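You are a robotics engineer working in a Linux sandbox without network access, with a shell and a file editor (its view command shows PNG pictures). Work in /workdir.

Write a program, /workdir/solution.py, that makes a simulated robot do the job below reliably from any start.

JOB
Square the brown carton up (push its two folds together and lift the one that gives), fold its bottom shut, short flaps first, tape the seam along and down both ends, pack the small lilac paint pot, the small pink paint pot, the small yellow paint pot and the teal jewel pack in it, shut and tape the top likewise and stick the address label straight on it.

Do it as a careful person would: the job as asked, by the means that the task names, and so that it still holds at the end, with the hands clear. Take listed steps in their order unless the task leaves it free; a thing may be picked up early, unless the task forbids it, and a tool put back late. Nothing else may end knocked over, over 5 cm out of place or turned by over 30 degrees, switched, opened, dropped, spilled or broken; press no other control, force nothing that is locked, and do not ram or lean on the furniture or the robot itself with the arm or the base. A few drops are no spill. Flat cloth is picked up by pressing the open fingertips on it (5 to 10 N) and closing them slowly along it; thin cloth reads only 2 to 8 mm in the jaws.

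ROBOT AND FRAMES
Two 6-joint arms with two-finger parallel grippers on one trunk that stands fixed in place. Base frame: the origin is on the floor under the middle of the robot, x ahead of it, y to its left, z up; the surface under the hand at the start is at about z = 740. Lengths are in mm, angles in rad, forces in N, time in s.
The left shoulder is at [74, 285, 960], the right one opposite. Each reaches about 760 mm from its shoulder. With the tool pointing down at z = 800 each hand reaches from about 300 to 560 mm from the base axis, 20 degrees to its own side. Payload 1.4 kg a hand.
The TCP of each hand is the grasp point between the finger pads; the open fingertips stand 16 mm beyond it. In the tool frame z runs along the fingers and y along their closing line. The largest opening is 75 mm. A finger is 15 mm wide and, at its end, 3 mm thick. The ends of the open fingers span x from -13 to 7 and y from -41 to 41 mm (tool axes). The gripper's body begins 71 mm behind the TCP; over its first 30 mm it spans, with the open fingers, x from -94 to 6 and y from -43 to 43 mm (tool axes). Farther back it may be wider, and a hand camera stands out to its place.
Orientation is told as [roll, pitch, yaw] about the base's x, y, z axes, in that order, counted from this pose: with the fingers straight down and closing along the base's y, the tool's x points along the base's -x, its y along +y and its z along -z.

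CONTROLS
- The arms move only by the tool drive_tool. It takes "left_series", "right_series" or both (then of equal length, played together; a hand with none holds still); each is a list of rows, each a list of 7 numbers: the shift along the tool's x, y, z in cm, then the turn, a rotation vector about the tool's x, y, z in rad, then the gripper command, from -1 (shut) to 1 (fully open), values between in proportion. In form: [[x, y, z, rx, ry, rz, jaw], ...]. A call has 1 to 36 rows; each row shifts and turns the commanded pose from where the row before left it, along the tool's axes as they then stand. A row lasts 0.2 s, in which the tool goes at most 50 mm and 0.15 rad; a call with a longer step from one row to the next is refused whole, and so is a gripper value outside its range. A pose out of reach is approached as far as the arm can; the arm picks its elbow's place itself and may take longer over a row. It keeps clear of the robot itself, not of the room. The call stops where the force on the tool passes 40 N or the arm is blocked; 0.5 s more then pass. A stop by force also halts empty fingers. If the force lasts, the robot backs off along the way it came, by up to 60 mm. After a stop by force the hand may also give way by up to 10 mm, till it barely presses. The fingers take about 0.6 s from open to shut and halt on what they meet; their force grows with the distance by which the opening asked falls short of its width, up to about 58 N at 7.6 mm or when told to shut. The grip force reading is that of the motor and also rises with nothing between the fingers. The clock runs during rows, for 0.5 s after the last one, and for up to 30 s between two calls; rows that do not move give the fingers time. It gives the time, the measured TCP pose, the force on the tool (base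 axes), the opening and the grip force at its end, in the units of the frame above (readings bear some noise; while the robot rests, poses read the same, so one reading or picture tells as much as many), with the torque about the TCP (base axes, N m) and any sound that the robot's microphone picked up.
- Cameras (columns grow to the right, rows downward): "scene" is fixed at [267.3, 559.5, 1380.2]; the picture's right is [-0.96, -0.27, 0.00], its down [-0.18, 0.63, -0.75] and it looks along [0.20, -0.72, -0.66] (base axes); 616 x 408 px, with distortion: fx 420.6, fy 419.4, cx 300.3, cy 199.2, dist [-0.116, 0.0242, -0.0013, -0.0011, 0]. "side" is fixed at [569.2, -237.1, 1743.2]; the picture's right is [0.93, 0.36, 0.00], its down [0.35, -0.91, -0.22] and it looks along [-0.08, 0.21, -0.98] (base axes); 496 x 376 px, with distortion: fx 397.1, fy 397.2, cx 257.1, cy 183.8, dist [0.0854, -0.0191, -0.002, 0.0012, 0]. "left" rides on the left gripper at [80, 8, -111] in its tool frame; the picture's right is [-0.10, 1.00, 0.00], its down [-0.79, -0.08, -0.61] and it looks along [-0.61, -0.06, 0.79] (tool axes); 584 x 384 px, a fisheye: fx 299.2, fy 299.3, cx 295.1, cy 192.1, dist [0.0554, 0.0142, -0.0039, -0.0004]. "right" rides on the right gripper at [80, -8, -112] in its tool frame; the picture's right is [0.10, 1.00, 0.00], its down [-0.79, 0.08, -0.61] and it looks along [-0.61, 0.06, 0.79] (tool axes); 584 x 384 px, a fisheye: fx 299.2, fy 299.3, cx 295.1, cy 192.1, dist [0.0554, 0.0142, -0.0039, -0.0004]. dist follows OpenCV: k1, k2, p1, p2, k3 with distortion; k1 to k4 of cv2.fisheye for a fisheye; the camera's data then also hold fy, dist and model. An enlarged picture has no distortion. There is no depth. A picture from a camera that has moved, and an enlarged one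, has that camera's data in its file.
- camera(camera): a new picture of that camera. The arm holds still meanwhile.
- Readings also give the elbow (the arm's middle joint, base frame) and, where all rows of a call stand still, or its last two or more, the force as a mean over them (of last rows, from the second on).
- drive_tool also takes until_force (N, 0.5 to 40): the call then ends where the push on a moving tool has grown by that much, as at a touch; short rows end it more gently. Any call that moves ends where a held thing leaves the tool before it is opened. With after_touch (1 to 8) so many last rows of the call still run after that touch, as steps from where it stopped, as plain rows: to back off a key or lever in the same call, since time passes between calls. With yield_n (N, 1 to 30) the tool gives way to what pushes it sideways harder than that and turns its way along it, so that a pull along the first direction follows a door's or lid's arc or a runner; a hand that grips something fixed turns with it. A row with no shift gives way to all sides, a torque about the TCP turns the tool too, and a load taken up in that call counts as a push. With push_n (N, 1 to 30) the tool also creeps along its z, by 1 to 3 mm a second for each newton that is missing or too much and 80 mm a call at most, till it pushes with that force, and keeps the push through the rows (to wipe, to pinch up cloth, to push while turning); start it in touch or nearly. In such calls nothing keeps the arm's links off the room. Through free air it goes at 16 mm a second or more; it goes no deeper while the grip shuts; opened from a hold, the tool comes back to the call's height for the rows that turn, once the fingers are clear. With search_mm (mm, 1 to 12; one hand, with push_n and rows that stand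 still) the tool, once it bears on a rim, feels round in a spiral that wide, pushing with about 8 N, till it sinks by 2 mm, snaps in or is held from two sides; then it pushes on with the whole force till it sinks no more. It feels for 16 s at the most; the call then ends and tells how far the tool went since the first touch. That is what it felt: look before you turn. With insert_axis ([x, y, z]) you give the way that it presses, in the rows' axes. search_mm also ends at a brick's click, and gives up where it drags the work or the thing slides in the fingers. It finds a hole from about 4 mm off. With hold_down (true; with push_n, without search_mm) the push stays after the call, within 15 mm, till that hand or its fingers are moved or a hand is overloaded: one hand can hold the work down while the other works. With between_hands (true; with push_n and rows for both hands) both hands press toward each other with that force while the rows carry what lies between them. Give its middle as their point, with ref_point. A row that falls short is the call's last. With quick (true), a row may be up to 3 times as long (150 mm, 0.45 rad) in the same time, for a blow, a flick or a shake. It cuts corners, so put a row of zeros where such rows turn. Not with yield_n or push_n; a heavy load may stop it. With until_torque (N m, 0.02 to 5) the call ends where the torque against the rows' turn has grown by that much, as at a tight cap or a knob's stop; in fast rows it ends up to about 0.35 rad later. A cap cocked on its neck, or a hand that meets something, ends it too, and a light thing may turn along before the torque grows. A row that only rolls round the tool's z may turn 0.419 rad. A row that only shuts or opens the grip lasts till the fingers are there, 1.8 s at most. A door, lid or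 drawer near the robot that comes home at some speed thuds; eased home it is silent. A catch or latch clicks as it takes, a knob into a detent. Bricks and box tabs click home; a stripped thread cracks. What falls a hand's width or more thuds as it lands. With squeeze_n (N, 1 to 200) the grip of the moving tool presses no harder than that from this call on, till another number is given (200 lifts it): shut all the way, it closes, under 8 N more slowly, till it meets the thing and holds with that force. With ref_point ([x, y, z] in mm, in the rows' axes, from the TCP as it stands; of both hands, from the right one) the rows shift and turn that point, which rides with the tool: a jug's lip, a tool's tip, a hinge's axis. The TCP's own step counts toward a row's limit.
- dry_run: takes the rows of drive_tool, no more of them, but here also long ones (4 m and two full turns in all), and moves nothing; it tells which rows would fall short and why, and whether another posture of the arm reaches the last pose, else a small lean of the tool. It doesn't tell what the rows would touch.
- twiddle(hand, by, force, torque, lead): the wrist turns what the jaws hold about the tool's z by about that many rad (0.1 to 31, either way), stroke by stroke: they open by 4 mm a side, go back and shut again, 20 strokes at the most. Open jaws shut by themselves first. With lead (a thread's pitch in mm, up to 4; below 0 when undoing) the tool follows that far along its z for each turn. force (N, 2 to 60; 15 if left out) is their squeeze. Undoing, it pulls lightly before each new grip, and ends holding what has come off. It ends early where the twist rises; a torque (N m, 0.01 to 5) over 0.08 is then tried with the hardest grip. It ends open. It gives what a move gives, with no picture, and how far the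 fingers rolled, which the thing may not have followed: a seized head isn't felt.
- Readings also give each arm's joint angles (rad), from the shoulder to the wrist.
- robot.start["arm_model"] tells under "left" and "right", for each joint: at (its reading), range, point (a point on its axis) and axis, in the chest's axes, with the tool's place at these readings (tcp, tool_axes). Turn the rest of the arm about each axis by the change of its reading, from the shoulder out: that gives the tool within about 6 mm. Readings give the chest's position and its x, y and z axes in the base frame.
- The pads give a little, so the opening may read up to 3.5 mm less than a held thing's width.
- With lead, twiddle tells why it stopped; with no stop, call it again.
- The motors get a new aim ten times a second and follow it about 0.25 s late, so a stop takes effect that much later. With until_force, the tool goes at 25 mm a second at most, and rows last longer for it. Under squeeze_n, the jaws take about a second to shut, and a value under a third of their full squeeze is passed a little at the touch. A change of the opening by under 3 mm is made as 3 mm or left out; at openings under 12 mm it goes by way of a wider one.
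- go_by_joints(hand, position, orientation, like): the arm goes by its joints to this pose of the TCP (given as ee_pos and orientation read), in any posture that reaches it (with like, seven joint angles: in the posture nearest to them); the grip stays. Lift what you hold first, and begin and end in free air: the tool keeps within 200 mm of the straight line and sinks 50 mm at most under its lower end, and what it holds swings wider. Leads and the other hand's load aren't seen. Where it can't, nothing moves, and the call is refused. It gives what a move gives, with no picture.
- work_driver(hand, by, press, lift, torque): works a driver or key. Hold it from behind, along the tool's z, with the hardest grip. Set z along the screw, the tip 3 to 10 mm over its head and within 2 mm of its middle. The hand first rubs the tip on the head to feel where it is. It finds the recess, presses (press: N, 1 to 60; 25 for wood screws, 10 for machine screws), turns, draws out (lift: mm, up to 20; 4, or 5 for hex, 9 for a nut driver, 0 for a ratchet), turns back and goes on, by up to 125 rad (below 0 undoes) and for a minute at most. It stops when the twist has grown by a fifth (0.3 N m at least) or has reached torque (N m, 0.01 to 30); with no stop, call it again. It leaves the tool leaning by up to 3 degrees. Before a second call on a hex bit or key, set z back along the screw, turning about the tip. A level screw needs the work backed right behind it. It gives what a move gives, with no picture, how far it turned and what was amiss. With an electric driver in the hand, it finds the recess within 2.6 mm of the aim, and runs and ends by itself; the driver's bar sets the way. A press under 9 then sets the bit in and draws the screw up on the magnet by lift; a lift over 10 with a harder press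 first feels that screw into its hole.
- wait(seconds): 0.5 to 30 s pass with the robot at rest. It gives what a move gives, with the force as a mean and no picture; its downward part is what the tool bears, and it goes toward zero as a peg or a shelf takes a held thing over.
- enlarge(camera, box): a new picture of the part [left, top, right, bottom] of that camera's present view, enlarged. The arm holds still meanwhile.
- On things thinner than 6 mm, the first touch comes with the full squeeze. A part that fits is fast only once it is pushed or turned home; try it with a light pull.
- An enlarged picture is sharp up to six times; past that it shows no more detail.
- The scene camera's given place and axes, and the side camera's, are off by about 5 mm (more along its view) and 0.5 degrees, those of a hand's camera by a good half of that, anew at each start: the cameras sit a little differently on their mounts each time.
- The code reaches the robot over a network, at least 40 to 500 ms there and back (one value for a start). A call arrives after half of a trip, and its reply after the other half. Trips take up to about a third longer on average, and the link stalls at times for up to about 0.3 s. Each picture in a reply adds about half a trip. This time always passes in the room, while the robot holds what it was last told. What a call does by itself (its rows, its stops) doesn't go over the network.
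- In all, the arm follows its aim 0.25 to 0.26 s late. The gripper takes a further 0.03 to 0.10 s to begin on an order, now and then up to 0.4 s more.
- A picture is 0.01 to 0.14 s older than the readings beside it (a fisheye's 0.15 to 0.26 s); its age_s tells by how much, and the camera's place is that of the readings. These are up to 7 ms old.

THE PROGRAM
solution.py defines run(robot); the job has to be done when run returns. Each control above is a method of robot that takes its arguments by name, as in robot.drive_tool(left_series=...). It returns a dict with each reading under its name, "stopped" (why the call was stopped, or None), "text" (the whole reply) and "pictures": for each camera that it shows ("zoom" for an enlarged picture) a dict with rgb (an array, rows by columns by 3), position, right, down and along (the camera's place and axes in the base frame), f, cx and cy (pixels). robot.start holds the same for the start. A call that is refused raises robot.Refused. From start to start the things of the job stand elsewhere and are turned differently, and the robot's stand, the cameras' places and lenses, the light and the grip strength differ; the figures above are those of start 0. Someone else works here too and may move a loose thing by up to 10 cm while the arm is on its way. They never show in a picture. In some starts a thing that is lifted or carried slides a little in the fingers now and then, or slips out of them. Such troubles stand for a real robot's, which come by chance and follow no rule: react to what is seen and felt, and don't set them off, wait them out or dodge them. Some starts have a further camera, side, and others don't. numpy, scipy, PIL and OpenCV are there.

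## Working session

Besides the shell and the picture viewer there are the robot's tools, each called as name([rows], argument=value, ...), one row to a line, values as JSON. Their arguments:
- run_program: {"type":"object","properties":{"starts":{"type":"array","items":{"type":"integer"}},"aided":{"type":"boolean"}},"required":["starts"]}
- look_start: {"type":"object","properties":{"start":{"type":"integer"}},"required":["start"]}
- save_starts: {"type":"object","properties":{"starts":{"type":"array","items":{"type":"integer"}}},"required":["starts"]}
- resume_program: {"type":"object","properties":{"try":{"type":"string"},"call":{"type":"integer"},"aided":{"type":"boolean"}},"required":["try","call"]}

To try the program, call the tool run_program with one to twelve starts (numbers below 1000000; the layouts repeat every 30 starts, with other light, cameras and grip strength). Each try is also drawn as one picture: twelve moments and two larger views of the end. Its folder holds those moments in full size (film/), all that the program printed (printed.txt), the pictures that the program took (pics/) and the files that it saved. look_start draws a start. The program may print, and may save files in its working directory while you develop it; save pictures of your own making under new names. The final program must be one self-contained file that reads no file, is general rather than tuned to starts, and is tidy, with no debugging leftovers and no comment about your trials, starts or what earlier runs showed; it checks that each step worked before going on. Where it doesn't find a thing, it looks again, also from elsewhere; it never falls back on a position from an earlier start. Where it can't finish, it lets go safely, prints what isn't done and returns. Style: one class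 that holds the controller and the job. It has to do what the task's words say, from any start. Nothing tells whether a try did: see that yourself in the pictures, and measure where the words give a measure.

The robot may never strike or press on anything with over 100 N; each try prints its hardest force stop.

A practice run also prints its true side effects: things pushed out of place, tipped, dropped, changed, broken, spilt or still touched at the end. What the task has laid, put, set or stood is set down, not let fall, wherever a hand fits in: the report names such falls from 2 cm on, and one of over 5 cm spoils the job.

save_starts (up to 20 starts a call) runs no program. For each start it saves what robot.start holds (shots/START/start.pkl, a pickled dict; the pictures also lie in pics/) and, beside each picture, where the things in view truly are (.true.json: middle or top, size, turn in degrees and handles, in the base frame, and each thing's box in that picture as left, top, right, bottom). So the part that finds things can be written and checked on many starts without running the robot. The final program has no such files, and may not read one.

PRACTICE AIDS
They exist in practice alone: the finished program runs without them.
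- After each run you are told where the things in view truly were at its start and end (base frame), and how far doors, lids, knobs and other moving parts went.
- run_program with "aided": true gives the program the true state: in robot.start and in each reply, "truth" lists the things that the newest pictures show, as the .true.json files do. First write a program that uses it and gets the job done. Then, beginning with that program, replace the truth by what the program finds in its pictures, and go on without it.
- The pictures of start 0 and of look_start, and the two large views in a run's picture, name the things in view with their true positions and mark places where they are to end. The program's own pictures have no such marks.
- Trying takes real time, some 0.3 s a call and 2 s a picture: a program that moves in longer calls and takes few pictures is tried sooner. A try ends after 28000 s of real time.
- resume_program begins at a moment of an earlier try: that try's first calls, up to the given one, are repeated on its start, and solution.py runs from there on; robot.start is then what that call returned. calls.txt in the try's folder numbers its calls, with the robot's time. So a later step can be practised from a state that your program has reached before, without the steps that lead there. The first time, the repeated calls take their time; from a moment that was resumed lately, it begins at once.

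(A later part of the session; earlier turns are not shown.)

```bash
cd /workdir; cat src/b_see.py src/c_motion.py
```

```text
# ---------------------------------------------------------------- finding things

# Log red/green and log blue/green of each colour, counted from the table's, and how far they may be off.
COLOURS = {'green': (0, 0, .11, .09), 'brown': (.42, -.2, .19, .19), 'lilac': (.38, .6, .25, .28),
           'pink': (.88, .48, .32, .24), 'yellow': (.33, -1.5, .25, .8), 'teal': (-.8, .17, .55, .2),
           'red': (1.05, .08, .42, .22), 'plain': (.18, .11, .12, .12)}
MAP_LOW, MAP_STEP, MAP_SIZE = vec(80, -620), 4, (250, 330)
MAP = grid(vec(*MAP_LOW, 0), vec(0, MAP_STEP, 0), vec(MAP_STEP, 0, 0), *MAP_SIZE[::-1])
Place = namedtuple('Place', 'at yaw shape match doubt', defaults=((), 1, None))


def tints(rgb):
    logs = np.log(cv2.GaussianBlur(rgb.astype(np.float32), (0, 0), .6) + 3)
    return np.dstack([logs[..., 0] - logs[..., 1], logs[..., 2] - logs[..., 1], logs[..., 1]])


def table_tint(pictures):
    pixels = np.vstack([tints(rgb)[::4, ::4].reshape(-1, 3) for rgb in pictures])
    return np.median(pixels[(abs(pixels[:, 0] + .25) < .15) & (pixels[:, 1] < -.02) & (pixels[:, 2] > 4)], 0).astype(np.float32)


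def likeness(tint, colour):
    """How much (0 to 1) each pixel is of a colour; 'dark' and 'white' are kinds of plain."""
    if colour in ('dark', 'white'):
        light = np.clip(tint[..., 2] / .3 + 2.5, 0, 1)
        return (1 - light) * likeness(tint * .5 + (.09, .055, 0), 'plain') if colour == 'dark' else light * likeness(tint, 'plain')
    red, blue, by_red, by_blue = COLOURS[colour]
    like = np.clip(2 - 1.5 * np.hypot((tint[..., 0] - red) / by_red, (tint[..., 1] - blue) / by_blue), 0, 1)
    return like if colour not in ('green', 'brown') else like * np.clip(tint[..., 2] / .2 + 7, 0, 1)


def in_view(view, points, pixels):
    inside = (pixels >= 1).all(-1) & (pixels < vec(view.rgb.shape[1::-1]) - 2).all(-1)
    return inside & (unit(points - view.at) @ view.R[:, 2] > .3)


def votes(views, colour, z):
    """A map of the plane at height z: positive where the views show the colour, negative where they show another."""
    points, total, weight = MAP + z * UP, 0, .5
    for view in views:
        pixels = project(view, points)
        tint, seen = lookup(view.tint, pixels), in_view(view, points, pixels)
        like = likeness(tint, colour)
        other = np.maximum(likeness(tint, 'green'), .4 * (1 - likeness(tint, 'dark'))) * (1 - like)
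        total, weight = total + seen * (like - other), weight + seen * (like + other)
    return (total / weight).astype(np.float32)


def scout(views, marks, yaws, allowed):
    """The best place and yaw for a pattern of (colour, height, points) among the allowed cells of the map."""
    maps = [np.pad(votes(views, colour, z), 100, constant_values=-1) for colour, z, _ in marks]
    best = Place(None, 0, (), -1)
    for yaw in yaws:
        score = np.zeros(MAP_SIZE, np.float32)
        for plane, (_, _, points) in zip(maps, marks):
            for i, j in (vec(points) @ turn('z', yaw)[:2, :2].T / MAP_STEP + 100.5).astype(int):
                score += plane[i:i + MAP_SIZE[0], j:j + MAP_SIZE[1]] / len(points) / len(marks)
        cell = np.unravel_index(np.where(allowed, score, -1).argmax(), MAP_SIZE)
        if score[cell] > best.match:
            best = Place(MAP[cell], yaw, (), score[cell])
    return best


def outline(faces):
    """Points all round each face (faces by points by 3)."""
    count = max(1, 40 // faces.shape[1])
    shares = ((np.arange(count) + .5) / count)[:, None]
    sides = faces[:, :, None] + (np.roll(faces, -1, 1) - faces)[:, :, None] * shares
    return sides.reshape(len(faces), -1, 3)


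def edges(view, colour, faces, reach):
    """Where the picture has the silhouette of some faces: which outline points show, their normals, and by how
    many pixels the edge lies outside of each (nan where there is none)."""
    points, corners = outline(faces), project(view, faces)
    pixels, count = project(view, points), points.shape[1] // faces.shape[1]
    along = (project(view, points + np.repeat(np.roll(faces, -1, 1) - faces, count, 1) * .01) - pixels) * 100 / count
    spaced = np.diff((np.cumsum(norm(along), 1) / 4).astype(int), axis=1, prepend=0) > 0
    mask = np.zeros(view.rgb.shape[:2], np.uint8)
    for ends, sides in zip(corners, pixels.reshape(*corners.shape[:2], count, 2)):
        ring = np.concatenate([ends[:, None], sides], 1).reshape(-1, 2)
        cv2.fillPoly(mask, [np.round(ring * 8).astype(np.int32)], 1, shift=3)
    mask = cv2.morphologyEx(mask, cv2.MORPH_CLOSE, disc(3))
    normals = unit(along + 1e-9)[..., ::-1] * (1, -1)
    side = (lookup(mask, pixels - 2.5 * normals, cv2.INTER_NEAREST).astype(int)
            - lookup(mask, pixels + 2.5 * normals, cv2.INTER_NEAREST))
    shown = spaced & (side != 0) & in_view(view, points, pixels + 4 * normals) & in_view(view, points, pixels - 4 * normals)
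    normals = (normals * side[..., None])[shown]
    if not shown.any():
        return shown, normals, np.zeros(0)
    steps = np.arange(-reach - 3, reach + 4)
    line = pixels[shown][:, None] + normals[:, None] * steps[:, None]
    tint = lookup(view.tint, line)
    like = likeness(tint, colour)
    hidden = likeness(tint, 'dark') * (colour != 'white') + ~in_view(view, points[shown][:, None], line)
    window = np.lib.stride_tricks.sliding_window_view(like, 7, 1)
    drop = (window[..., :3].sum(-1) - window[..., 4:].sum(-1)) / 3
    best = (drop - .3 * abs(steps[3:-3]) / reach).argmax(1)
    rows = np.arange(len(best))
    rgb = lookup(view.rgb, line)[rows[:, None], best[:, None] + np.arange(7)].astype(float)
    change = (np.diff(rgb, axis=1) * (rgb[:, 5:] - rgb[:, :2]).mean(1, keepdims=True)).sum(-1).clip(0) ** 2 + 1e-6
    offsets = steps[best] + change @ (np.arange(6) + .5) / change.sum(1)
    offsets[(drop[rows, best] < .4) | (hidden[rows, best + 5] + hidden[rows, best + 6] > .6)] = np.nan
    clear = hidden[:, reach:reach + 7].sum(1) < 1
    if colour != 'white':
        clear &= likeness(tint[:, :reach + 2], 'white').mean(1) < .7
    shown[shown] = clear
    return shown, normals[clear], offsets[clear]


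def nudged(place, step):
    """A place moved by a step in x, y, yaw and the numbers of its shape."""
    return place._replace(at=place.at + vec(*step[:2], 0), yaw=place.yaw + step[2], shape=vec(place.shape) + step[3:])


def posed(model, place):
    return [(colour, faces @ turn('z', place.yaw).T + place.at) for colour, faces in model(*place.shape)]


def edge_terms(views, model, place, reach):
    """Weighted equations from the edges within reach (mm) of a model's silhouettes: their slopes by the place and
    by their view's pose, their offsets and their views; last, the share of the outline that lies on edges."""
    count = 3 + len(place.shape)
    rows, misses = [np.zeros((0, count + 8))], [np.full(1, np.nan)]
    others = [posed(model, nudged(place, step)) for step in np.eye(count) * .01]
    for k, (colour, faces) in enumerate(posed(model, place)):
        points = outline(faces)
        moves = vec([outline(other[k][1]) - points for other in others]) * 100
        for index, view in enumerate(views):
            scale = view.f[0] / norm(points.mean((0, 1)) - view.at)
            pixels = int(np.clip(reach * scale, 2, 24))
            shown, normals, offsets = edges(view, colour, faces, pixels)
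            found = np.isfinite(offsets)
            misses.append(offsets / max(1, 1.5 * scale))
            if found.any():
                at, offsets = points[shown][found], offsets[found]
                shifted = project(view, at + np.eye(3)[:, None] * .1) - project(view, at)
                slope = (shifted * normals[found]).sum(-1).T * 10
                weight = 1 / np.sqrt((1 + (3 * offsets / pixels) ** 2) * (1 + len(at) / 20)) / max(1, pixels / 4)
                terms = np.c_[(moves[:, shown][:, found] * slope).sum(-1).T, -slope, np.cross(slope, at - view.at), offsets]
                rows.append(np.c_[terms * weight[:, None], np.full(len(at), index)])
    rows = np.vstack(rows)
    return rows[:, :count], rows[:, count:-2], rows[:, -2], rows[:, -1].astype(int), np.mean(abs(np.concatenate(misses)) < 2)


def fit(views, model, place, spread, reach=None):
    """Refine a place by laying the model's silhouettes on the pictures' edges.

    model(*shape) gives (colour, faces) pairs in the thing's frame; spread is how far x and y, the yaw and each
    number of the shape may be off.
    """
    spread, moved = vec(spread[0], *spread), 0
    for share in (1, 1, .7, .5, .35, .25, 0, 0):
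        own, _, offsets, _, match = edge_terms(views, model, place, max(3, (reach or 1.5 * spread[0]) * share))
        doubt = np.linalg.inv(own.T @ own + np.diag(spread ** -2))
        step = doubt @ (own.T @ offsets - moved / spread ** 2)
        place, moved = nudged(place, step), moved + step
    return place._replace(match=match, doubt=np.sqrt(np.diag(doubt)))


def ring(radius, x=0, y=0, count=12):
    angles = np.arange(count) * 2 * math.pi / count
    return np.c_[x + radius * np.cos(angles), y + radius * np.sin(angles)]


def lattice(xs, ys):
    return vec(list(itertools.product(xs, ys)))


def flat(points, z):
    return np.c_[points, np.full(len(points), z)][None]


def slab(x0, x1, y0, y1, low, high):
    """The faces of a box."""
    plan = [(x0, y0), (x1, y0), (x1, y1), (x0, y1)]
    sides = [[(*a, low), (*b, low), (*b, high), (*a, high)] for a, b in zip(plan, plan[1:] + plan[:1])]
    return np.vstack([flat(plan, high), sides])


LENGTH, WIDTH, HEIGHT, FLAP, BOARD = 220, 150, 101, 76, 3.5      # the carton's inside, and its flaps
RIM = {'bottom': TABLE + FLAP + HEIGHT, 'top': TABLE + 2 + HEIGHT}      # of the long flaps' hinges, by the end that is up


def walls(opening):
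    """For each wall of the carton's cross-section, a long one first: its ends and its outward normal."""
    along, across = vec(LENGTH, 0, 0), WIDTH * heading(180 - opening)
    corners = -along / 2 + vec([0 * along, along, along + across, across])
    return [(a, b, np.cross(unit(b - a), UP)) for a, b in zip(corners, np.roll(corners, -1, 0))]


def lying_carton(opening):
    """x runs from the middle of the wall that it lies on toward the fold that stays down."""
    depth = (HEIGHT / 2 + FLAP) * UP
    faces = vec([vec([a - depth, b - depth, b + depth, a + depth]) + out * BOARD for a, b, out in walls(opening)])
    return [('brown', faces[..., [0, 2, 1]] + UP * (TABLE + BOARD + .8))]


def standing_carton(rim, opening, *flaps):
    """The flaps at the upper end, in the order: right, far, left, near, as seen along x."""
    faces = []
    for k, ((a, b, out), angle) in enumerate(zip(walls(opening), flaps)):
        hinge, slot = UP * (rim - 4 * (k % 2)), unit(b - a) * 2
        tip = hinge + FLAP * (UP * math.cos(deg(angle)) - out * math.sin(deg(angle)))
        faces += [vec([a + UP * TABLE, b + UP * TABLE, b + hinge, a + hinge]) + out * BOARD,
                  vec([a + slot + hinge, b - slot + hinge, b - slot + tip, a + slot + tip]) + out * BOARD * .7]
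    return [('brown', vec(faces) - WIDTH / 2 * heading(180 - opening))]


def lying_blocks(opening):
    shift, rise = WIDTH * heading(180 - opening)[:2]
    return [((min(shift, 0) - 114, -127, TABLE), (max(shift, 0) + 114, 127, TABLE + 9 + rise))]


def standing_blocks(rim, opening, *flaps):
    shear, long, short = abs(heading(opening)[0]) * WIDTH / 2, heading(min(flaps[::2])), heading(min(flaps[1::2]))
    x, y = 114 + shear + FLAP * max(0, -short[1]), 79 + FLAP * max(0, -long[1])
    return [((-x, -y, TABLE), (x, y, rim + 2 + FLAP * max(0, long[0], short[0])))]


# For each kind of thing: its pattern, the yaws to try, its model, how far its yaw and shape may be off from one
# look to the next, and the blocks (low, high) that it fills.
Kind = namedtuple('Kind', 'marks yaws model spread blocks')
KINDS = {f'{colour} pot': Kind([(colour, 778, ring(10)), ('white', 778, ring(20))], [0],
                               lambda colour=colour: [(colour, flat(ring(16, count=20), 778.5))], (.01,),
                               lambda: [((-21, -21, TABLE), (21, 21, 778))]) for colour in ('lilac', 'pink', 'yellow')}
KINDS['jewel pack'] = Kind(
    [('teal', 766, lattice((-31, 31), (-18, 0, 18))), ('teal', 750, lattice((-28, 0, 28), (-15, 15)))], range(0, 180, 10),
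    lambda: [('teal', slab(-35, 35, -22.5, 22.5, TABLE, 766))], (8,), lambda: [((-35, -23, TABLE), (35, 23, 766))])
KINDS['label'] = Kind(
    [('white', 815, lattice((-52, -25, 0, 25, 52), (-33, 33))),
     ('dark', 815, np.vstack([lattice((-15, 20, 55), (-48, 48)), lattice([70], (-30, 0, 30))]))], range(-60, 80, 6),
    lambda: [('white', flat([(-58, -38.5), (58, -38.5), (58, 38.5), (-58, 38.5)], 815.5))], (4,),
    lambda: [((-36, -60, TABLE), (88, 60, 815)), ((-57, -38, 813), (0, 38, 816))])
KINDS['tape gun'] = Kind(
    [('red', 797, ring(24, -105, 60)), ('red', 772, lattice(range(-285, -170, 20), (28, 38)))], range(-40, 130, 4),
    lambda: [('red', flat(ring(37, -105, 60, 20), 797)), ('red', slab(-293, -164.5, 23.5, 43.5, 752, 786))], (4,),
    lambda: [((-295, 22, TABLE), (-160, 44, 786)), ((-160, 5, TABLE), (-50, 114, 798)), ((-60, -13, TABLE), (13, 50, 795))])
KINDS['blank'] = Kind(
    [('brown', 748, lattice(range(-248, 110, 43), (-114, 0, 114))),
     ('green', TABLE, np.vstack([lattice(range(-248, 110, 43), (-140, 140)), lattice((-275, 125), range(-100, 101, 40))]))],
    range(30, 210, 4), lying_carton, (4, 3), lying_blocks)
KINDS['carton'] = Kind(None, None, standing_carton, (5, .01, 3, 8, 8, 8, 8), standing_blocks)
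KINDS['card'] = Kind(
    [('white', 755, lattice([7], range(-200, 201, 40))), ('white', 960, lattice([150], range(-200, 201, 40))),
     ('green', TABLE, np.vstack([lattice([-12], range(-200, 201, 40)), lattice((0, 20), (-228, 228))]))], range(-40, 90, 3),
    lambda: [('white', vec([[(0, -213, 746), (168, -213, 983), (168, 213, 983), (0, 213, 746)]]))], (4,),
    lambda: [((x - 2, -214, TABLE), (175, 214, TABLE + 6 + (x + 28) * 1.41)) for x in range(0, 168, 28)])


def blocks_of(name, place):
    return [block(place.at, turn('z', place.yaw), *box) for box in KINDS[name].blocks(*place.shape)]


def table_frame(views):
    """The near right corner of the green table top, its yaw and its width."""
    green = cv2.morphologyEx((votes(views, 'green', TABLE) > .5).astype(np.uint8), cv2.MORPH_OPEN, disc(2))
    patches = ndimage.label(green)[0]
    points = MAP_LOW + MAP_STEP * np.argwhere((np.bincount(patches.ravel())[patches] > 600) & (patches > 0))
    if len(points) < 3000:
        raise Trouble('the table is not seen')
    hull = points[spatial.ConvexHull(points).vertices]

    def hugging(yaw):
        own = hull @ turn('z', yaw)[:2, :2]
        return sum(np.ptp(own[own[:, k] < own[:, k].min() + 8, 1 - k]) for k in (0, 1))

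    yaws = np.arange(-20, 65, .5)
    scores = vec([hugging(yaw) for yaw in yaws])
    yaw = yaws[scores > scores.max() * .97].mean()
    own = hull @ turn('z', yaw)[:2, :2]
    return Place(turn('z', yaw) @ vec(*own.min(0) - 2, 0), yaw, (np.ptp(own[:, 1]) + 4,))


class Packer:
    """The controller and the job."""

    def __init__(self, robot):
        self.robot = robot
        self.reply = robot.start
        self.fixed = [name for name in robot.start['pictures'] if name not in HANDS]
        self.error = {name: np.zeros(18 if name in HANDS else 6) for name in (*HANDS, *self.fixed)}
        self.mount, self.clear, self.command, self.goal, self.bias = {}, {}, {}, {}, {}
        self.load = dict.fromkeys(HANDS)
        self.contact = dict.fromkeys(HANDS, 10 * UP)
        self.cargo = dict.fromkeys(HANDS)
        self.places, self.things = {}, {}
        for hand in HANDS:
            p, R = self.reading(hand)
            view = make_view(hand, robot.start['pictures'][hand])
            self.mount[hand] = (view.at - p) @ R, R.T @ view.R
            self.goal[hand] = Way(jaw=OPEN)
            self.adopt(hand)

    # ------------------------------------------------------------ motion

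    def call(self, control, **arguments):
        reply = getattr(self.robot, control)(**arguments)
        if 'left_ee_pos' in reply:
            self.reply = reply
        return reply

    def reading(self, hand):
        angles = Rotation.from_euler('xyz', self.reply[hand + '_orientation'])
        return vec(self.reply[hand + '_ee_pos']), angles.as_matrix() @ FINGERS_DOWN

    def width(self, hand):
        return self.reply[hand + '_width']

    def joints(self, hand):
        """The joints as read, and the torques that they bear."""
        q = inverse(hand, *self.reading(hand))[0]
        beyond = inverse(hand, *self.command[hand])[0] - q
        return q, own_weight(chain(hand, q)) + GAIN * (beyond - np.clip(beyond, -FRICTION, FRICTION) * .7)

    @staticmethod
    def deviation(error, torque):
        """True joint angles less those read."""
        return error[6:12] - FLEX * torque - PLAY * np.tanh(torque / GAIN / .01)

    def true_pose(self, hand, joints, error):
        p, R = chain(hand, joints[0] + self.deviation(error, joints[1]))[:2]
        return BASE[hand] + error[:3] + rot(error[3:6]) @ (p - BASE[hand]), rot(error[3:6]) @ R

    def pose(self, hand):
        return self.true_pose(hand, self.joints(hand), self.error[hand])

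    def solve(self, hand, pose):
        """The true joint angles for a pose, and their margin."""
        shift, tilt = self.error[hand][:3], rot(self.error[hand][3:6])
        return inverse(hand, BASE[hand] + (pose[0] - BASE[hand] - shift) @ tilt, tilt.T @ pose[1])

    def adopt(self, hand):
        """Take the place where a hand stands as its goal."""
        self.command[hand] = self.reading(hand)
        self.bias[hand] = np.zeros(6)
        self.goal[hand] = Way(*self.pose(hand), self.goal[hand].jaw, np.zeros(3))

    def order(self, hand, q, bias, force):
        """The pose to command so that the arm truly stands at q while it exerts the force."""
        c = chain(hand, q)
        torque = joint_torque(c, c.p + c.R @ self.contact[hand], force)
        if self.load[hand]:
            weight, centre = self.load[hand]
            torque = torque + joint_torque(c, c.p + c.R @ centre, weight * UP)
        q = q + bias + torque / GAIN - self.deviation(self.error[hand], own_weight(c) + torque)
        return chain(hand, np.clip(q, Q_MIN + .004, Q_MAX - .004))[:2]

    @staticmethod
    def between(hand, a, b, count, by_joints=False):
        """So many even steps from pose a to pose b."""
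        shares = np.arange(1, count + 1) / count
        if by_joints:
            qa, qb = inverse(hand, *a[:2])[0], inverse(hand, *b[:2])[0]
            return [chain(hand, qa + (qb - qa) * s)[:2] for s in shares[:-1]] + [tuple(b[:2])]
        w = rot_vector(a[1].T @ b[1])
        return [(a[0] + (b[0] - a[0]) * s, a[1] @ rot(w * s)) for s in shares]

    @staticmethod
    def stride(a, b, step, swing):
        return max(norm(b[0] - a[0]) / step, norm(rot_vector(a[1].T @ b[1])) / swing)

    def move(self, left=None, right=None, step=25, swing=.1, by_joints=False, hold=0, **options):
        """Lead the hands together through their waypoints; returns why they stopped, if they did."""
        routes = {h: w if isinstance(w, list) else [w] for h, w in zip(HANDS, (left, right)) if w is not None}
        paths = {h: [self.goal[h]] for h in routes}
        for i in range(max(map(len, routes.values()))):
            ends = {h: Way(*(old if new is None else new
                             for new, old in zip(Way(*route[min(i, len(route) - 1)]), paths[h][-1])))
                    for h, route in routes.items()}
            count = max(1, *(math.ceil(norm(ends[h].force - paths[h][-1].force) / 3) for h in routes))
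            while True:
                legs = {h: self.between(h, paths[h][-1], ends[h], count, by_joints) for h in routes}
                excess = max(self.stride(a, b, step, swing)
                             for h in routes for a, b in zip([paths[h][-1]] + legs[h], legs[h]))
                if excess <= 1.001:
                    break
                count = max(count + 1, int(count * excess))
            for h in routes:
                forces = np.linspace(paths[h][-1].force, ends[h].force, count + 1)[1:]
                paths[h] += [Way(*pose, ends[h].jaw, force) for pose, force in zip(legs[h], forces)]
        plans = {}
        for h, path in paths.items():
            path += [path[-1]] * hold
            solved = [self.solve(h, way) for way in path]
            if min(margin for _, margin in solved[1:]) < min(solved[0][1], 0) - .06:
                raise Trouble(f'a pose is out of the {h} arm\'s reach')
            bias, plans[h] = self.bias[h], []
            for (before, _), (q, _), way in zip(solved, solved[1:], path[1:]):
                bias = np.clip(bias + 4 * (q - before), np.minimum(bias, -FRICTION), np.maximum(bias, FRICTION))
                plans[h].append((self.order(h, q, bias, way.force), way, bias))
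        return self.play(plans, **options)

    def play(self, plans, **options):
        """Send planned commands as rows, in as many calls as they take."""
        rows, states = {h: [] for h in plans}, {h: [] for h in plans}
        now = dict(self.command)
        for steps in zip(*plans.values()):
            count = 1 + int(max(self.stride(now[h], step[0], 49, .147) for h, step in zip(plans, steps)))
            for h, (command, way, bias) in zip(plans, steps):
                for pose in self.between(h, now[h], command, count):
                    p, R = now[h]
                    rows[h].append(np.r_[(pose[0] - p) @ R / 10, rot_vector(R.T @ pose[1]),
                                         np.clip(2 * way.jaw / OPEN - 1, -1, 1)].tolist())
                    states[h].append((pose, way, bias))
                    now[h] = pose
        for first in range(0, len(rows[h]), 36):
            reply = self.call('drive_tool', **{h + '_series': rows[h][first:first + 36] for h in plans}, **options)
            for h in plans:
                self.command[h], self.goal[h], self.bias[h] = states[h][first:first + 36][-1]
            if reply['stopped'] or 'commanded pose is now' in reply['text'] or 'out of reach' in reply['text']:
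                for h in plans:
                    self.adopt(h)
                return reply['stopped'] or 'ended early'
        return None

    def settle(self, *hands, tolerance=1.5, tries=2):
        """Work off what friction leaves between free hands and their goals."""
        for _ in range(tries):
            plans = {}
            for h in hands:
                way, pose = self.goal[h], self.pose(h)
                if self.stride(pose, way, tolerance, .012) > 1:
                    q, bias = self.solve(h, way)[0], self.bias[h]
                    lack = q - self.solve(h, pose)[0]
                    bias = bias + np.clip(3 * lack, np.minimum(-FRICTION - bias, lack), np.maximum(FRICTION - bias, lack))
                    bias = np.clip(bias, -4 * FRICTION, 4 * FRICTION)
                    plans[h] = [(self.order(h, q, bias, way.force), way, bias)] * 2
            if not plans:
                return
            self.play(plans)

    def swing_to(self, left=None, right=None, hold=0):
        return self.move(left, right, step=45, swing=.14, by_joints=True, hold=hold)

    def gaps(self, hand, q, ignore=(), jaw=None):
        """Room (mm) that a posture leaves to the table, the robot itself and each thing."""
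        other, c = HANDS[hand == 'left'], chain(hand, q)
        own = body(c, self.goal[hand].jaw if jaw is None else jaw, self.cargo[hand])
        tips = 'table' in ignore and (own[:, :3] - c.p) @ c.R[:, 2] > -55
        gaps = [(own[:, 2] - own[:, 3] + 15 * tips).min() - TABLE, clearance(own, CHEST).min() + 14,
                clearance(own[:-11], SHOULDER[hand]).min() + 14]
        if other not in ignore:
            theirs = body(chain(other, self.solve(other, self.goal[other])[0]), self.goal[other].jaw, self.cargo[other])
            gaps.append((spatial.distance.cdist(own[:, :3], theirs[:, :3]) - own[:, 3:] - theirs[:, 3]).min())
        return np.r_[gaps, room(own, [b for name, blocks in self.things.items() if name not in ignore for b in blocks])]

    def ease(self, hand, ways, ignore=(), floor=-math.inf):
        """The least room that some poses leave, with 0.01 rad to a joint's limit counted as 1 mm.

        It is not worked out in full once it falls to the floor.
        """
        least, postures = math.inf, []
        for way in ways:
            q, margin = self.solve(hand, way)
            least = min(least, 100 * margin - 100 * (margin < 0))
            postures.append(q)
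            if least <= floor:
                return least
        for q, way in zip(postures, ways):
            least = min(least, self.gaps(hand, q, ignore, way.jaw).min())
            if least <= floor:
                break
        return least

    def route(self, hand, way):
        """Waypoints that lead a hand to a pose round everything known."""
        now = self.goal[hand]
        jaw = max(now.jaw, way.jaw or 0)
        start, end = self.solve(hand, now)[0], self.solve(hand, way)[0]
        need = np.minimum(22, np.minimum(self.gaps(hand, start, jaw=jaw), self.gaps(hand, end, jaw=jaw)) - 3)

        def free(a, b):
            count = 2 + int(abs((b - a) * vec(1, 1, 1, .6, .5, .4)).max() / .03)
            shares = (np.arange(count) * .618 + .5) % 1
            return all((self.gaps(hand, a + (b - a) * s, jaw=jaw) >= need).all() for s in shares)

        def pose_of(q):
            return Way(*self.true_pose(hand, (q, np.zeros(6)), np.r_[self.error[hand][:6], np.zeros(6)]), way.jaw)

        if free(start, end):
            return [way]
        rng = np.random.default_rng(0)
        seen = [start], [end]
        for k in range(1500):
            middle = (start, end, (start + end) / 2)[k % 3]
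            q = np.clip(middle + rng.normal(size=6) * min(.15 + k / 300, .9) + vec(0, -.2, 0, 0, 0, 0), Q_MIN + .1, Q_MAX - .1)
            if (self.gaps(hand, q, jaw=jaw) < need).any():
                continue
            for side in (0, 1):
                if free(seen[side][0], q):
                    for mate in sorted(seen[1 - side], key=lambda m: norm(m - q) + norm(m - seen[1 - side][0]))[:4]:
                        if free(q, mate):
                            vias = (mate, q) if side else (q, mate)
                            return [pose_of(via) for via in vias if via is not start and via is not end] + [way]
                    seen[side].append(q)
        raise Trouble(f'the {hand} arm finds no way round the things on the table')

    def travel(self, hold=0, **ways):
        """Take one hand after the other to its pose."""
        for hand, way in ways.items():
            for _ in range(3):
                if not self.swing_to(**{hand: self.route(hand, way)}, hold=hold):
                    break
            else:
                raise Trouble(f'the {hand} arm is held up on its way')

    def grip(self, hand, jaw, **options):
        return self.move(**{hand: Way(jaw=jaw)}, hold=4, **options)

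    def begin(self):
        """Make the commanded poses known, then clear the table's view."""
        for h in HANDS:
            self.call('go_by_joints', hand=h, position=self.reply[h + '_ee_pos'],
                      orientation=self.reply[h + '_orientation'])
        self.swing_to(**PARK)
```

```bash
cd /workdir; cat src/d_calib.py src/e_find.py
```

```text
    # ------------------------------------------------------------ calibration

    def snap(self, name):
        """A picture with its camera's place as told, and the joints at that moment."""
        view = make_view(name, self.call('camera', camera=name)['pictures'][name])
        return view, self.joints(name) if name in HANDS else None

    def tinted(self, shot):
        view, joints = shot
        return view._replace(tint=tints(view.rgb) - self.cast[view.name]), joints

    def place(self, shot, error=None):
        """A shot's view with the camera where it truly is."""
        view, joints = shot
        error = self.error[view.name] if error is None else error
        if joints is None:
            return view._replace(at=view.at + error[:3], R=rot(error[3:6]) @ view.R)
        p, R = self.true_pose(view.name, joints, error)
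        offset, axes = self.mount[view.name]
        return view._replace(at=p + R @ (offset + error[12:15]), R=R @ rot(error[15:]) @ axes)

    def look(self, name):
        return self.place(self.tinted(self.snap(name)))

    def survey(self):
        """Pictures of the table from the fixed cameras and from many postures of both arms."""
        shots = [self.snap(name) for name in self.fixed]
        for postures in zip(*SURVEY.values()):
            self.swing_to(*(Way(*chain(h, vec(q))[:2], OPEN) for h, q in zip(HANDS, postures)), hold=5)
            shots += [self.snap(h) for h in HANDS]
        return shots

    def find_fingers(self, hand, shots):
        """Note which pixels the open fingers leave clear; returns the rays to their tips."""
        views = [view for view, _ in shots if view.name == hand]
        grey = np.sort([cv2.cvtColor(view.rgb, cv2.COLOR_RGB2GRAY) for view in views], 0)[-2].astype(np.float32)
        own = views[0]._replace(at=self.mount[hand][0], R=self.mount[hand][1])
        rays = []
        for tip in FINGERTIPS:
            points = grid(tip + vec(0, -12, 16), vec(0, .25, 0), vec(0, 0, -.25), 97, 140)
            patch = lookup(grey, project(own, points), cv2.INTER_CUBIC)
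            dark, light = np.percentile(patch[-20:], 10), np.median(patch[:60])
            blobs = ndimage.label(patch < (dark + light) / 2)[0]
            finger = blobs == np.bincount(blobs[-1], blobs[-1] > 0).argmax()
            top = np.argmax(finger.sum(1) >= 4)
            column = np.nonzero(finger[top:top + 8])[1].mean()
            rays.append(sight(own, project(own, points[top, round(column)])))
        blobs = ndimage.label(grey < np.median(grey) * .6)[0]
        fingers = np.isin(blobs, [blobs[tuple(project(own, tip - 25 * UP)[::-1].astype(int))] for tip in FINGERTIPS])
        shadow = np.maximum.accumulate(fingers & (blobs > 0), 0)
        self.clear[hand] = cv2.erode((~shadow).astype(np.uint8), disc(4))
        return vec(rays)

    def features(self, view, plane):
        """Landmarks of a view as they lie on a plane: their points and descriptors."""
        origin, across, down, *_ = plane
        pixels = project(view, grid(*plane))
        grey = lookup(cv2.cvtColor(view.rgb, cv2.COLOR_RGB2GRAY), pixels, cv2.INTER_CUBIC)
        clear = self.clear.get(view.name, np.ones(view.rgb.shape[:2], np.uint8))
        sift = cv2.SIFT_create(contrastThreshold=.015)
        found = sift.detect(grey, cv2.erode(lookup(clear, pixels, cv2.INTER_NEAREST), disc(3)))
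        found = list({k.pt: cv2.KeyPoint(*k.pt, k.size, 0, k.response, k.octave) for k in found if k.size < 14}.values())
        if len(found) < 8:
            return np.zeros((0, 3)), None
        found, descriptors = sift.compute(grey, found)
        uv = vec([k.pt for k in found]) - .25
        return origin + uv[:, :1] * across + uv[:, 1:] * down, descriptors

    def tracks(self, views, plane):
        """Landmarks seen in several views: view index, landmark index and point of each sighting."""
        found = [self.features(view, plane) for view in views]
        first = np.cumsum([0] + [len(points) for points, _ in found])
        flat, links = unit(vec(plane[1:3])).T, [np.zeros((0, 2), int)]
        for (i, (a, da)), (j, (b, db)) in itertools.combinations(enumerate(found), 2):
            if da is None or db is None:
                continue
            pairs = np.array([(m.queryIdx, m.trainIdx) for m, other in cv2.BFMatcher().knnMatch(da, db, k=2)
                              if m.distance < .72 * other.distance and norm(a[m.queryIdx] - b[m.trainIdx]) < 200])
            if len(pairs) >= 8:
                fits = cv2.findHomography(a[pairs[:, 0]] @ flat, b[pairs[:, 1]] @ flat, cv2.RANSAC, 2.5)[1]
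                if fits is not None and fits.sum() >= 8:
                    links.append(pairs[fits.ravel() > 0] + first[[i, j]])
        links = np.vstack(links)
        graph = sparse.coo_matrix((np.ones(len(links)), links.T), (first[-1],) * 2)
        mark = sparse.csgraph.connected_components(graph, directed=False)[1]
        seen_by = np.repeat(np.arange(len(views)), np.diff(first))
        _, pair, repeats = np.unique(mark * len(views) + seen_by, return_inverse=True, return_counts=True)
        good = repeats[pair] == 1
        good &= np.bincount(mark, good)[mark] >= 3
        return seen_by[good], mark[good], np.vstack([points for points, _ in found])[good]

    def spans(self):
        """Where each camera's errors stand in the list of all, and the spread of that list."""
        ends = np.cumsum([len(e) for e in self.error.values()])
        return ({name: slice(end - len(e), end) for (name, e), end in zip(self.error.items(), ends)},
                np.concatenate([HAND_SPREAD if name in HANDS else FIXED_SPREAD for name in self.error]))

    def placed(self, shots, x):
        """The views under the errors x, and how each shifts and turns with each error."""
        span, spread = self.spans()
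        views, slopes = [], np.zeros((len(shots), 6, len(x)))
        for shot, slope in zip(shots, slopes):
            part = span[shot[0].name]
            views.append(self.place(shot, x[part]))
            for k, nudge in enumerate(np.diag(spread[part]) * 1e-3, part.start):
                other = self.place(shot, x[part] + nudge)
                slope[:, k] = np.r_[other.at - views[-1].at, rot_vector(other.R @ views[-1].R.T)] * 1e3
        return views, slopes

    def adjust(self, shots, tips, planes):
        """Bundle adjustment of the cameras' and joints' errors; returns the landmarks."""
        views = [self.place(shot) for shot in shots]
        parts = [self.tracks(views, plane) for plane in planes]
        seen_by, points = (np.concatenate([part[k] for part in parts]) for k in (0, 2))
        mark = np.unique(np.concatenate([part[1] * len(parts) + k for k, part in enumerate(parts)]), return_inverse=True)[1]
        if len(mark) < 200:
            raise Trouble('the cameras see too little to calibrate the arms')
        rays = np.einsum('nij,ni->nj', vec([v.R for v in views])[seen_by], unit(points - vec([v.at for v in views])[seen_by]))
        gather = sparse.csr_matrix((np.ones(len(mark)), (mark, np.arange(len(mark)))))
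        marks = gather @ points / np.bincount(mark)[:, None]
        span, spread = self.spans()
        x = np.concatenate(list(self.error.values()))

        def tip_misses(x):
            return np.ravel([unit(FINGERTIPS - self.mount[h][0] - x[span[h]][12:15])
                             - tips[h] @ (rot(x[span[h]][15:]) @ self.mount[h][1]).T for h in HANDS]) / .002

        for round_ in range(14):
            views, slopes = self.placed(shots, x)
            offsets = marks[mark] - vec([v.at for v in views])[seen_by]
            toward, seen = unit(offsets), np.einsum('nij,nj->ni', vec([v.R for v in views])[seen_by], rays)
            miss = toward - seen
            weight = 150 / np.sqrt(1 + (norm(miss) / max(.002, .1 * .5 ** round_)) ** 2)[:, None, None]
            by_mark = (np.eye(3) - toward[:, :, None] * toward[:, None]) / norm(offsets)[:, None, None] * weight
            by_error = np.concatenate([-by_mark, skew(seen) * weight], 2) @ slopes[seen_by]
            rows = np.concatenate([by_error, miss[:, :, None] * weight], 2)
            own = (gather @ (by_mark.transpose(0, 2, 1) @ by_mark).reshape(len(mark), -1)).reshape(-1, 3, 3)
            mixed = (gather @ (by_mark.transpose(0, 2, 1) @ rows).reshape(len(mark), -1)).reshape(len(marks), 3, -1)
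            solved = np.linalg.solve(own + 1e-5 * np.eye(3), mixed)
            at_tips = np.c_[vec([tip_misses(x + d) - tip_misses(x) for d in np.diag(spread) * 1e-3]).T * 1e3, tip_misses(x)]
            rows = np.vstack([rows.reshape(-1, len(x) + 1), at_tips, np.c_[np.eye(len(x)), x / spread]])
            system = rows.T @ rows - np.einsum('nia,nib->ab', mixed, solved)
            change = -np.linalg.solve(system[:-1, :-1], system[:-1, -1])
            x = x + change * spread
            marks = marks - solved @ np.r_[change, 1]
        self.error = {name: x[part] for name, part in span.items()}
        self.adjusted = x, system[:-1, :-1]
        return marks[gather @ (norm(miss) < .004) >= 3]

    def calibrate(self, shots):
        """Find the errors of the joints and cameras, and the face of the instruction card."""
        tips = {h: self.find_fingers(h, shots) for h in HANDS}
        top = vec(880, 620, TABLE + 8), vec(0, -1.4, 0), vec(-1.4, 0, 0), 800, 480
        middle, facing, size = vec(770, 190, 870), turn('z', 18) @ vec(-.81, 0, .59), vec(1150, 620)
        for _ in range(2):
            across = unit(np.cross(UP, facing)) * 1.3
            down = np.cross(across, facing)
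            card = middle - (across * size[0] + down * size[1]) / 2.6, across, down, *size / 1.3
            marks = self.adjust(shots, tips, [top, card])
            high = marks[(marks[:, 2] > TABLE + 40) & (marks[:, 2] < TABLE + 280)]
            if len(high) < 30:
                break
            trios = high[np.random.default_rng(0).integers(len(high), size=(300, 3))]
            normals = unit(np.cross(trios[:, 1] - trios[:, 0], trios[:, 2] - trios[:, 0]) + 1e-6)
            near = abs(normals @ high.T - (normals * trios[:, 0]).sum(1)[:, None]) < 4
            face = high[near[near.sum(1).argmax()]]
            middle, size = np.percentile(face, (2, 98), 0).mean(0), vec(520, 420)
            facing = np.linalg.svd(face - face.mean(0), full_matrices=False)[2][2]
            facing = facing * np.sign(facing[2])
        self.cast = {name: table_tint([view.rgb for view, _ in shots if view.name == name]) for name in self.error}

    def level(self, shots, places, reaches):
        """Correct the errors further by the edges of things whose heights are known."""
        span, spread = self.spans()
        x, (first, certainty) = np.concatenate(list(self.error.values())), self.adjusted
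        for reach in reaches:
            views, slopes = self.placed(shots, x)
            system, pull, steps = certainty.copy(), certainty @ ((first - x) / spread), {}
            for name, place in places.items():
                own, by_view, offsets, seen_by, _ = edge_terms(views, KINDS[name].model, place, reach)
                rows = np.c_[np.einsum('ni,nij->nj', by_view, slopes[seen_by]), offsets]
                steps[name] = np.linalg.solve(own.T @ own + np.eye(own.shape[1]) * .01, own.T @ rows)
                reduced = rows.T @ (rows - own @ steps[name])
                system, pull = system + reduced[:-1, :-1], pull + reduced[:-1, -1]
            change = np.linalg.solve(system, pull)
            x = x + change * spread
            for name, step in steps.items():
                places[name] = nudged(places[name], step @ np.r_[-change, 1])
        self.error = {name: x[part] for name, part in span.items()}

    # ------------------------------------------------------------ keeping track of things

    def inset(self, points):
        """How far points lie inside the table's near and side edges."""
        own = (points - self.table.at) @ turn('z', self.table.yaw)
        return np.minimum(own[..., 0], np.minimum(own[..., 1], self.table.shape[0] - own[..., 1]))

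    def note(self, name, place):
        self.places[name], self.things[name] = place, blocks_of(name, place)
        return place

    def forget(self, name):
        self.things.pop(name, None)
        return self.places.pop(name)

    def search(self, views, name, allowed=True):
        """Find a thing anywhere on the table."""
        kind = KINDS[name]
        place = scout(views, kind.marks, kind.yaws, (self.inset(MAP) > 10) & allowed)
        if place.match > (.2 if name == 'card' else .1):
            place = fit(views, kind.model, place._replace(shape=(2,) * (name == 'blank')), (5, *kind.spread))
            if place.match > (.15 if name in ('card', 'label') else .35):
                return place
        return None

    def map_table(self, shots):
        """Find the table and everything on it, and level the calibration by them."""
        shots, found = [self.tinted(shot) for shot in shots], {}
        for names, reaches in ((('blank', 'tape gun'), (20, 14, 10, 7, 5, 4)), (('label', *GOODS), (4, 4, 3, 3))):
            views = [self.place(shot) for shot in shots]
            self.table = table_frame(views)
            found.update((name, place) for name in names for place in [self.search(views, name)] if place)
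            self.level(shots, found, reaches)
        views = [self.place(shot) for shot in shots]
        found['card'] = self.search(views, 'card')
        for name, place in found.items():
            if place:
                self.note(name, fit(views, KINDS[name].model, place, (2, *KINDS[name].spread)))
        corner, axes, width = self.table.at, turn('z', self.table.yaw), self.table.shape[0]
        self.things['room'] = [block(corner, axes, (-900, -500, 0), (1500, -45, 2000))]
        beside = ((MAP - corner) @ axes)[(votes(views, 'teal', TABLE + 20) > .3) & (self.inset(MAP) < 0)]
        beside = beside[(beside[:, 0] > 0) & (beside[:, 1] > width)]
        if len(beside) > 100:
            low, high = np.percentile(beside, (1, 99), 0)
            self.things['room'].append(block(corner, axes, (*low[:2] - 10, 0), (*high[:2] + 10, TABLE + 45)))
        for h in HANDS:
            self.goal[h] = Way(*self.pose(h), *self.goal[h][2:])

    def pictures_of(self, point):
        """Views from the fixed cameras, and from the hand cameras that face a point."""
        names = list(self.fixed)
        for h in HANDS:
            (p, R), (offset, axes) = self.pose(h), self.mount[h]
            if unit(point - p - R @ offset) @ R @ axes[:, 2] > .55:
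                names.append(h)
        return [self.look(name) for name in names]

    def watch(self, hand, point, distance, aside=0):
        """Take a hand to where its camera has a clear view of a point."""
        offset, axes = self.mount[hand]
        ahead, ways = bearing(point - BASE[hand]) + aside, []
        for share, tilt, swing in itertools.product((1, .8, 1.25, 1.6), (25, 10, 40, 55, 0), (0, 20, -20, 40, -40)):
            R = aim(ahead - SIDE[hand] * swing, tilt)
            ways.append(Way(point - R @ (axes @ unit((0, -.3, 1)) * distance * share + offset), R, OPEN, STILL))
            if self.ease(hand, ways[-1:], floor=25) > 25:
                return self.travel(hold=4, **{hand: ways[-1]})
        return self.travel(hold=4, **{hand: PARK[hand]})

    def middle(self, name):
        blocks = self.things[name]
        return np.mean([b.centre for b in blocks], 0)

    def track(self, views, name):
        """A thing's place in some views: where it was last, or else near there. None if it is not made out."""
        kind, last = KINDS[name], self.places[name]

        def sure(place):
            return place and place.match > (.3 if name == 'label' else .5) and place.doubt[:2].max() < 1.5

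        place = fit(views, kind.model, last, (6, *kind.spread))
        if not sure(place) and name in ('blank', 'carton'):
            starts = [nudged(last, np.r_[xy, yaw, np.zeros(len(last.shape))]) for yaw in (0, -22, 22)
                      for xy in np.vstack([(0, 0), ring(50, count=6), ring(100, count=8)])]
            stiff = np.r_[30, 15, np.minimum(kind.spread[1:], 2)]
            place = max((fit(views, kind.model, start, stiff) for start in starts), key=lambda p: p.match)
            place = fit(views, kind.model, place, (6, *kind.spread))
        elif not sure(place):
            place = self.search(views, name, norm(MAP - last.at) < 260)
        return place if sure(place) else None

    def locate(self, name, hands=HANDS):
        """Measure a thing's place anew; where that fails, some hands go to look from elsewhere."""
        for aside in (0, 35, -35, None):
            place = self.track(self.pictures_of(self.middle(name)), name)
            if place:
                return self.note(name, place)
            if aside is not None:
                for h in hands:
                    self.watch(h, self.middle(name), 400, aside)
        raise Trouble(f'the {name} is not to be seen')

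    def inspect(self, name, hands=HANDS):
        """Step back and measure a thing's place."""
        for h in hands:
            self.watch(h, self.middle(name), 400)
        return self.locate(name, hands)

    def seek(self, name):
        """Look all over the right half of the table for a thing that has not been seen."""
        for x, y in ((200, 150), (400, 150), (120, 330), (300, 380), (150, 750), (400, 750)):
            point = self.table.at + turn('z', self.table.yaw) @ vec(x, y, TABLE)
            self.watch('right' if y < 500 else 'left', point, 330)
            place = self.search(self.pictures_of(point), name)
            if place:
                return self.note(name, place)
        raise Trouble(f'the {name} is nowhere to be seen')
```

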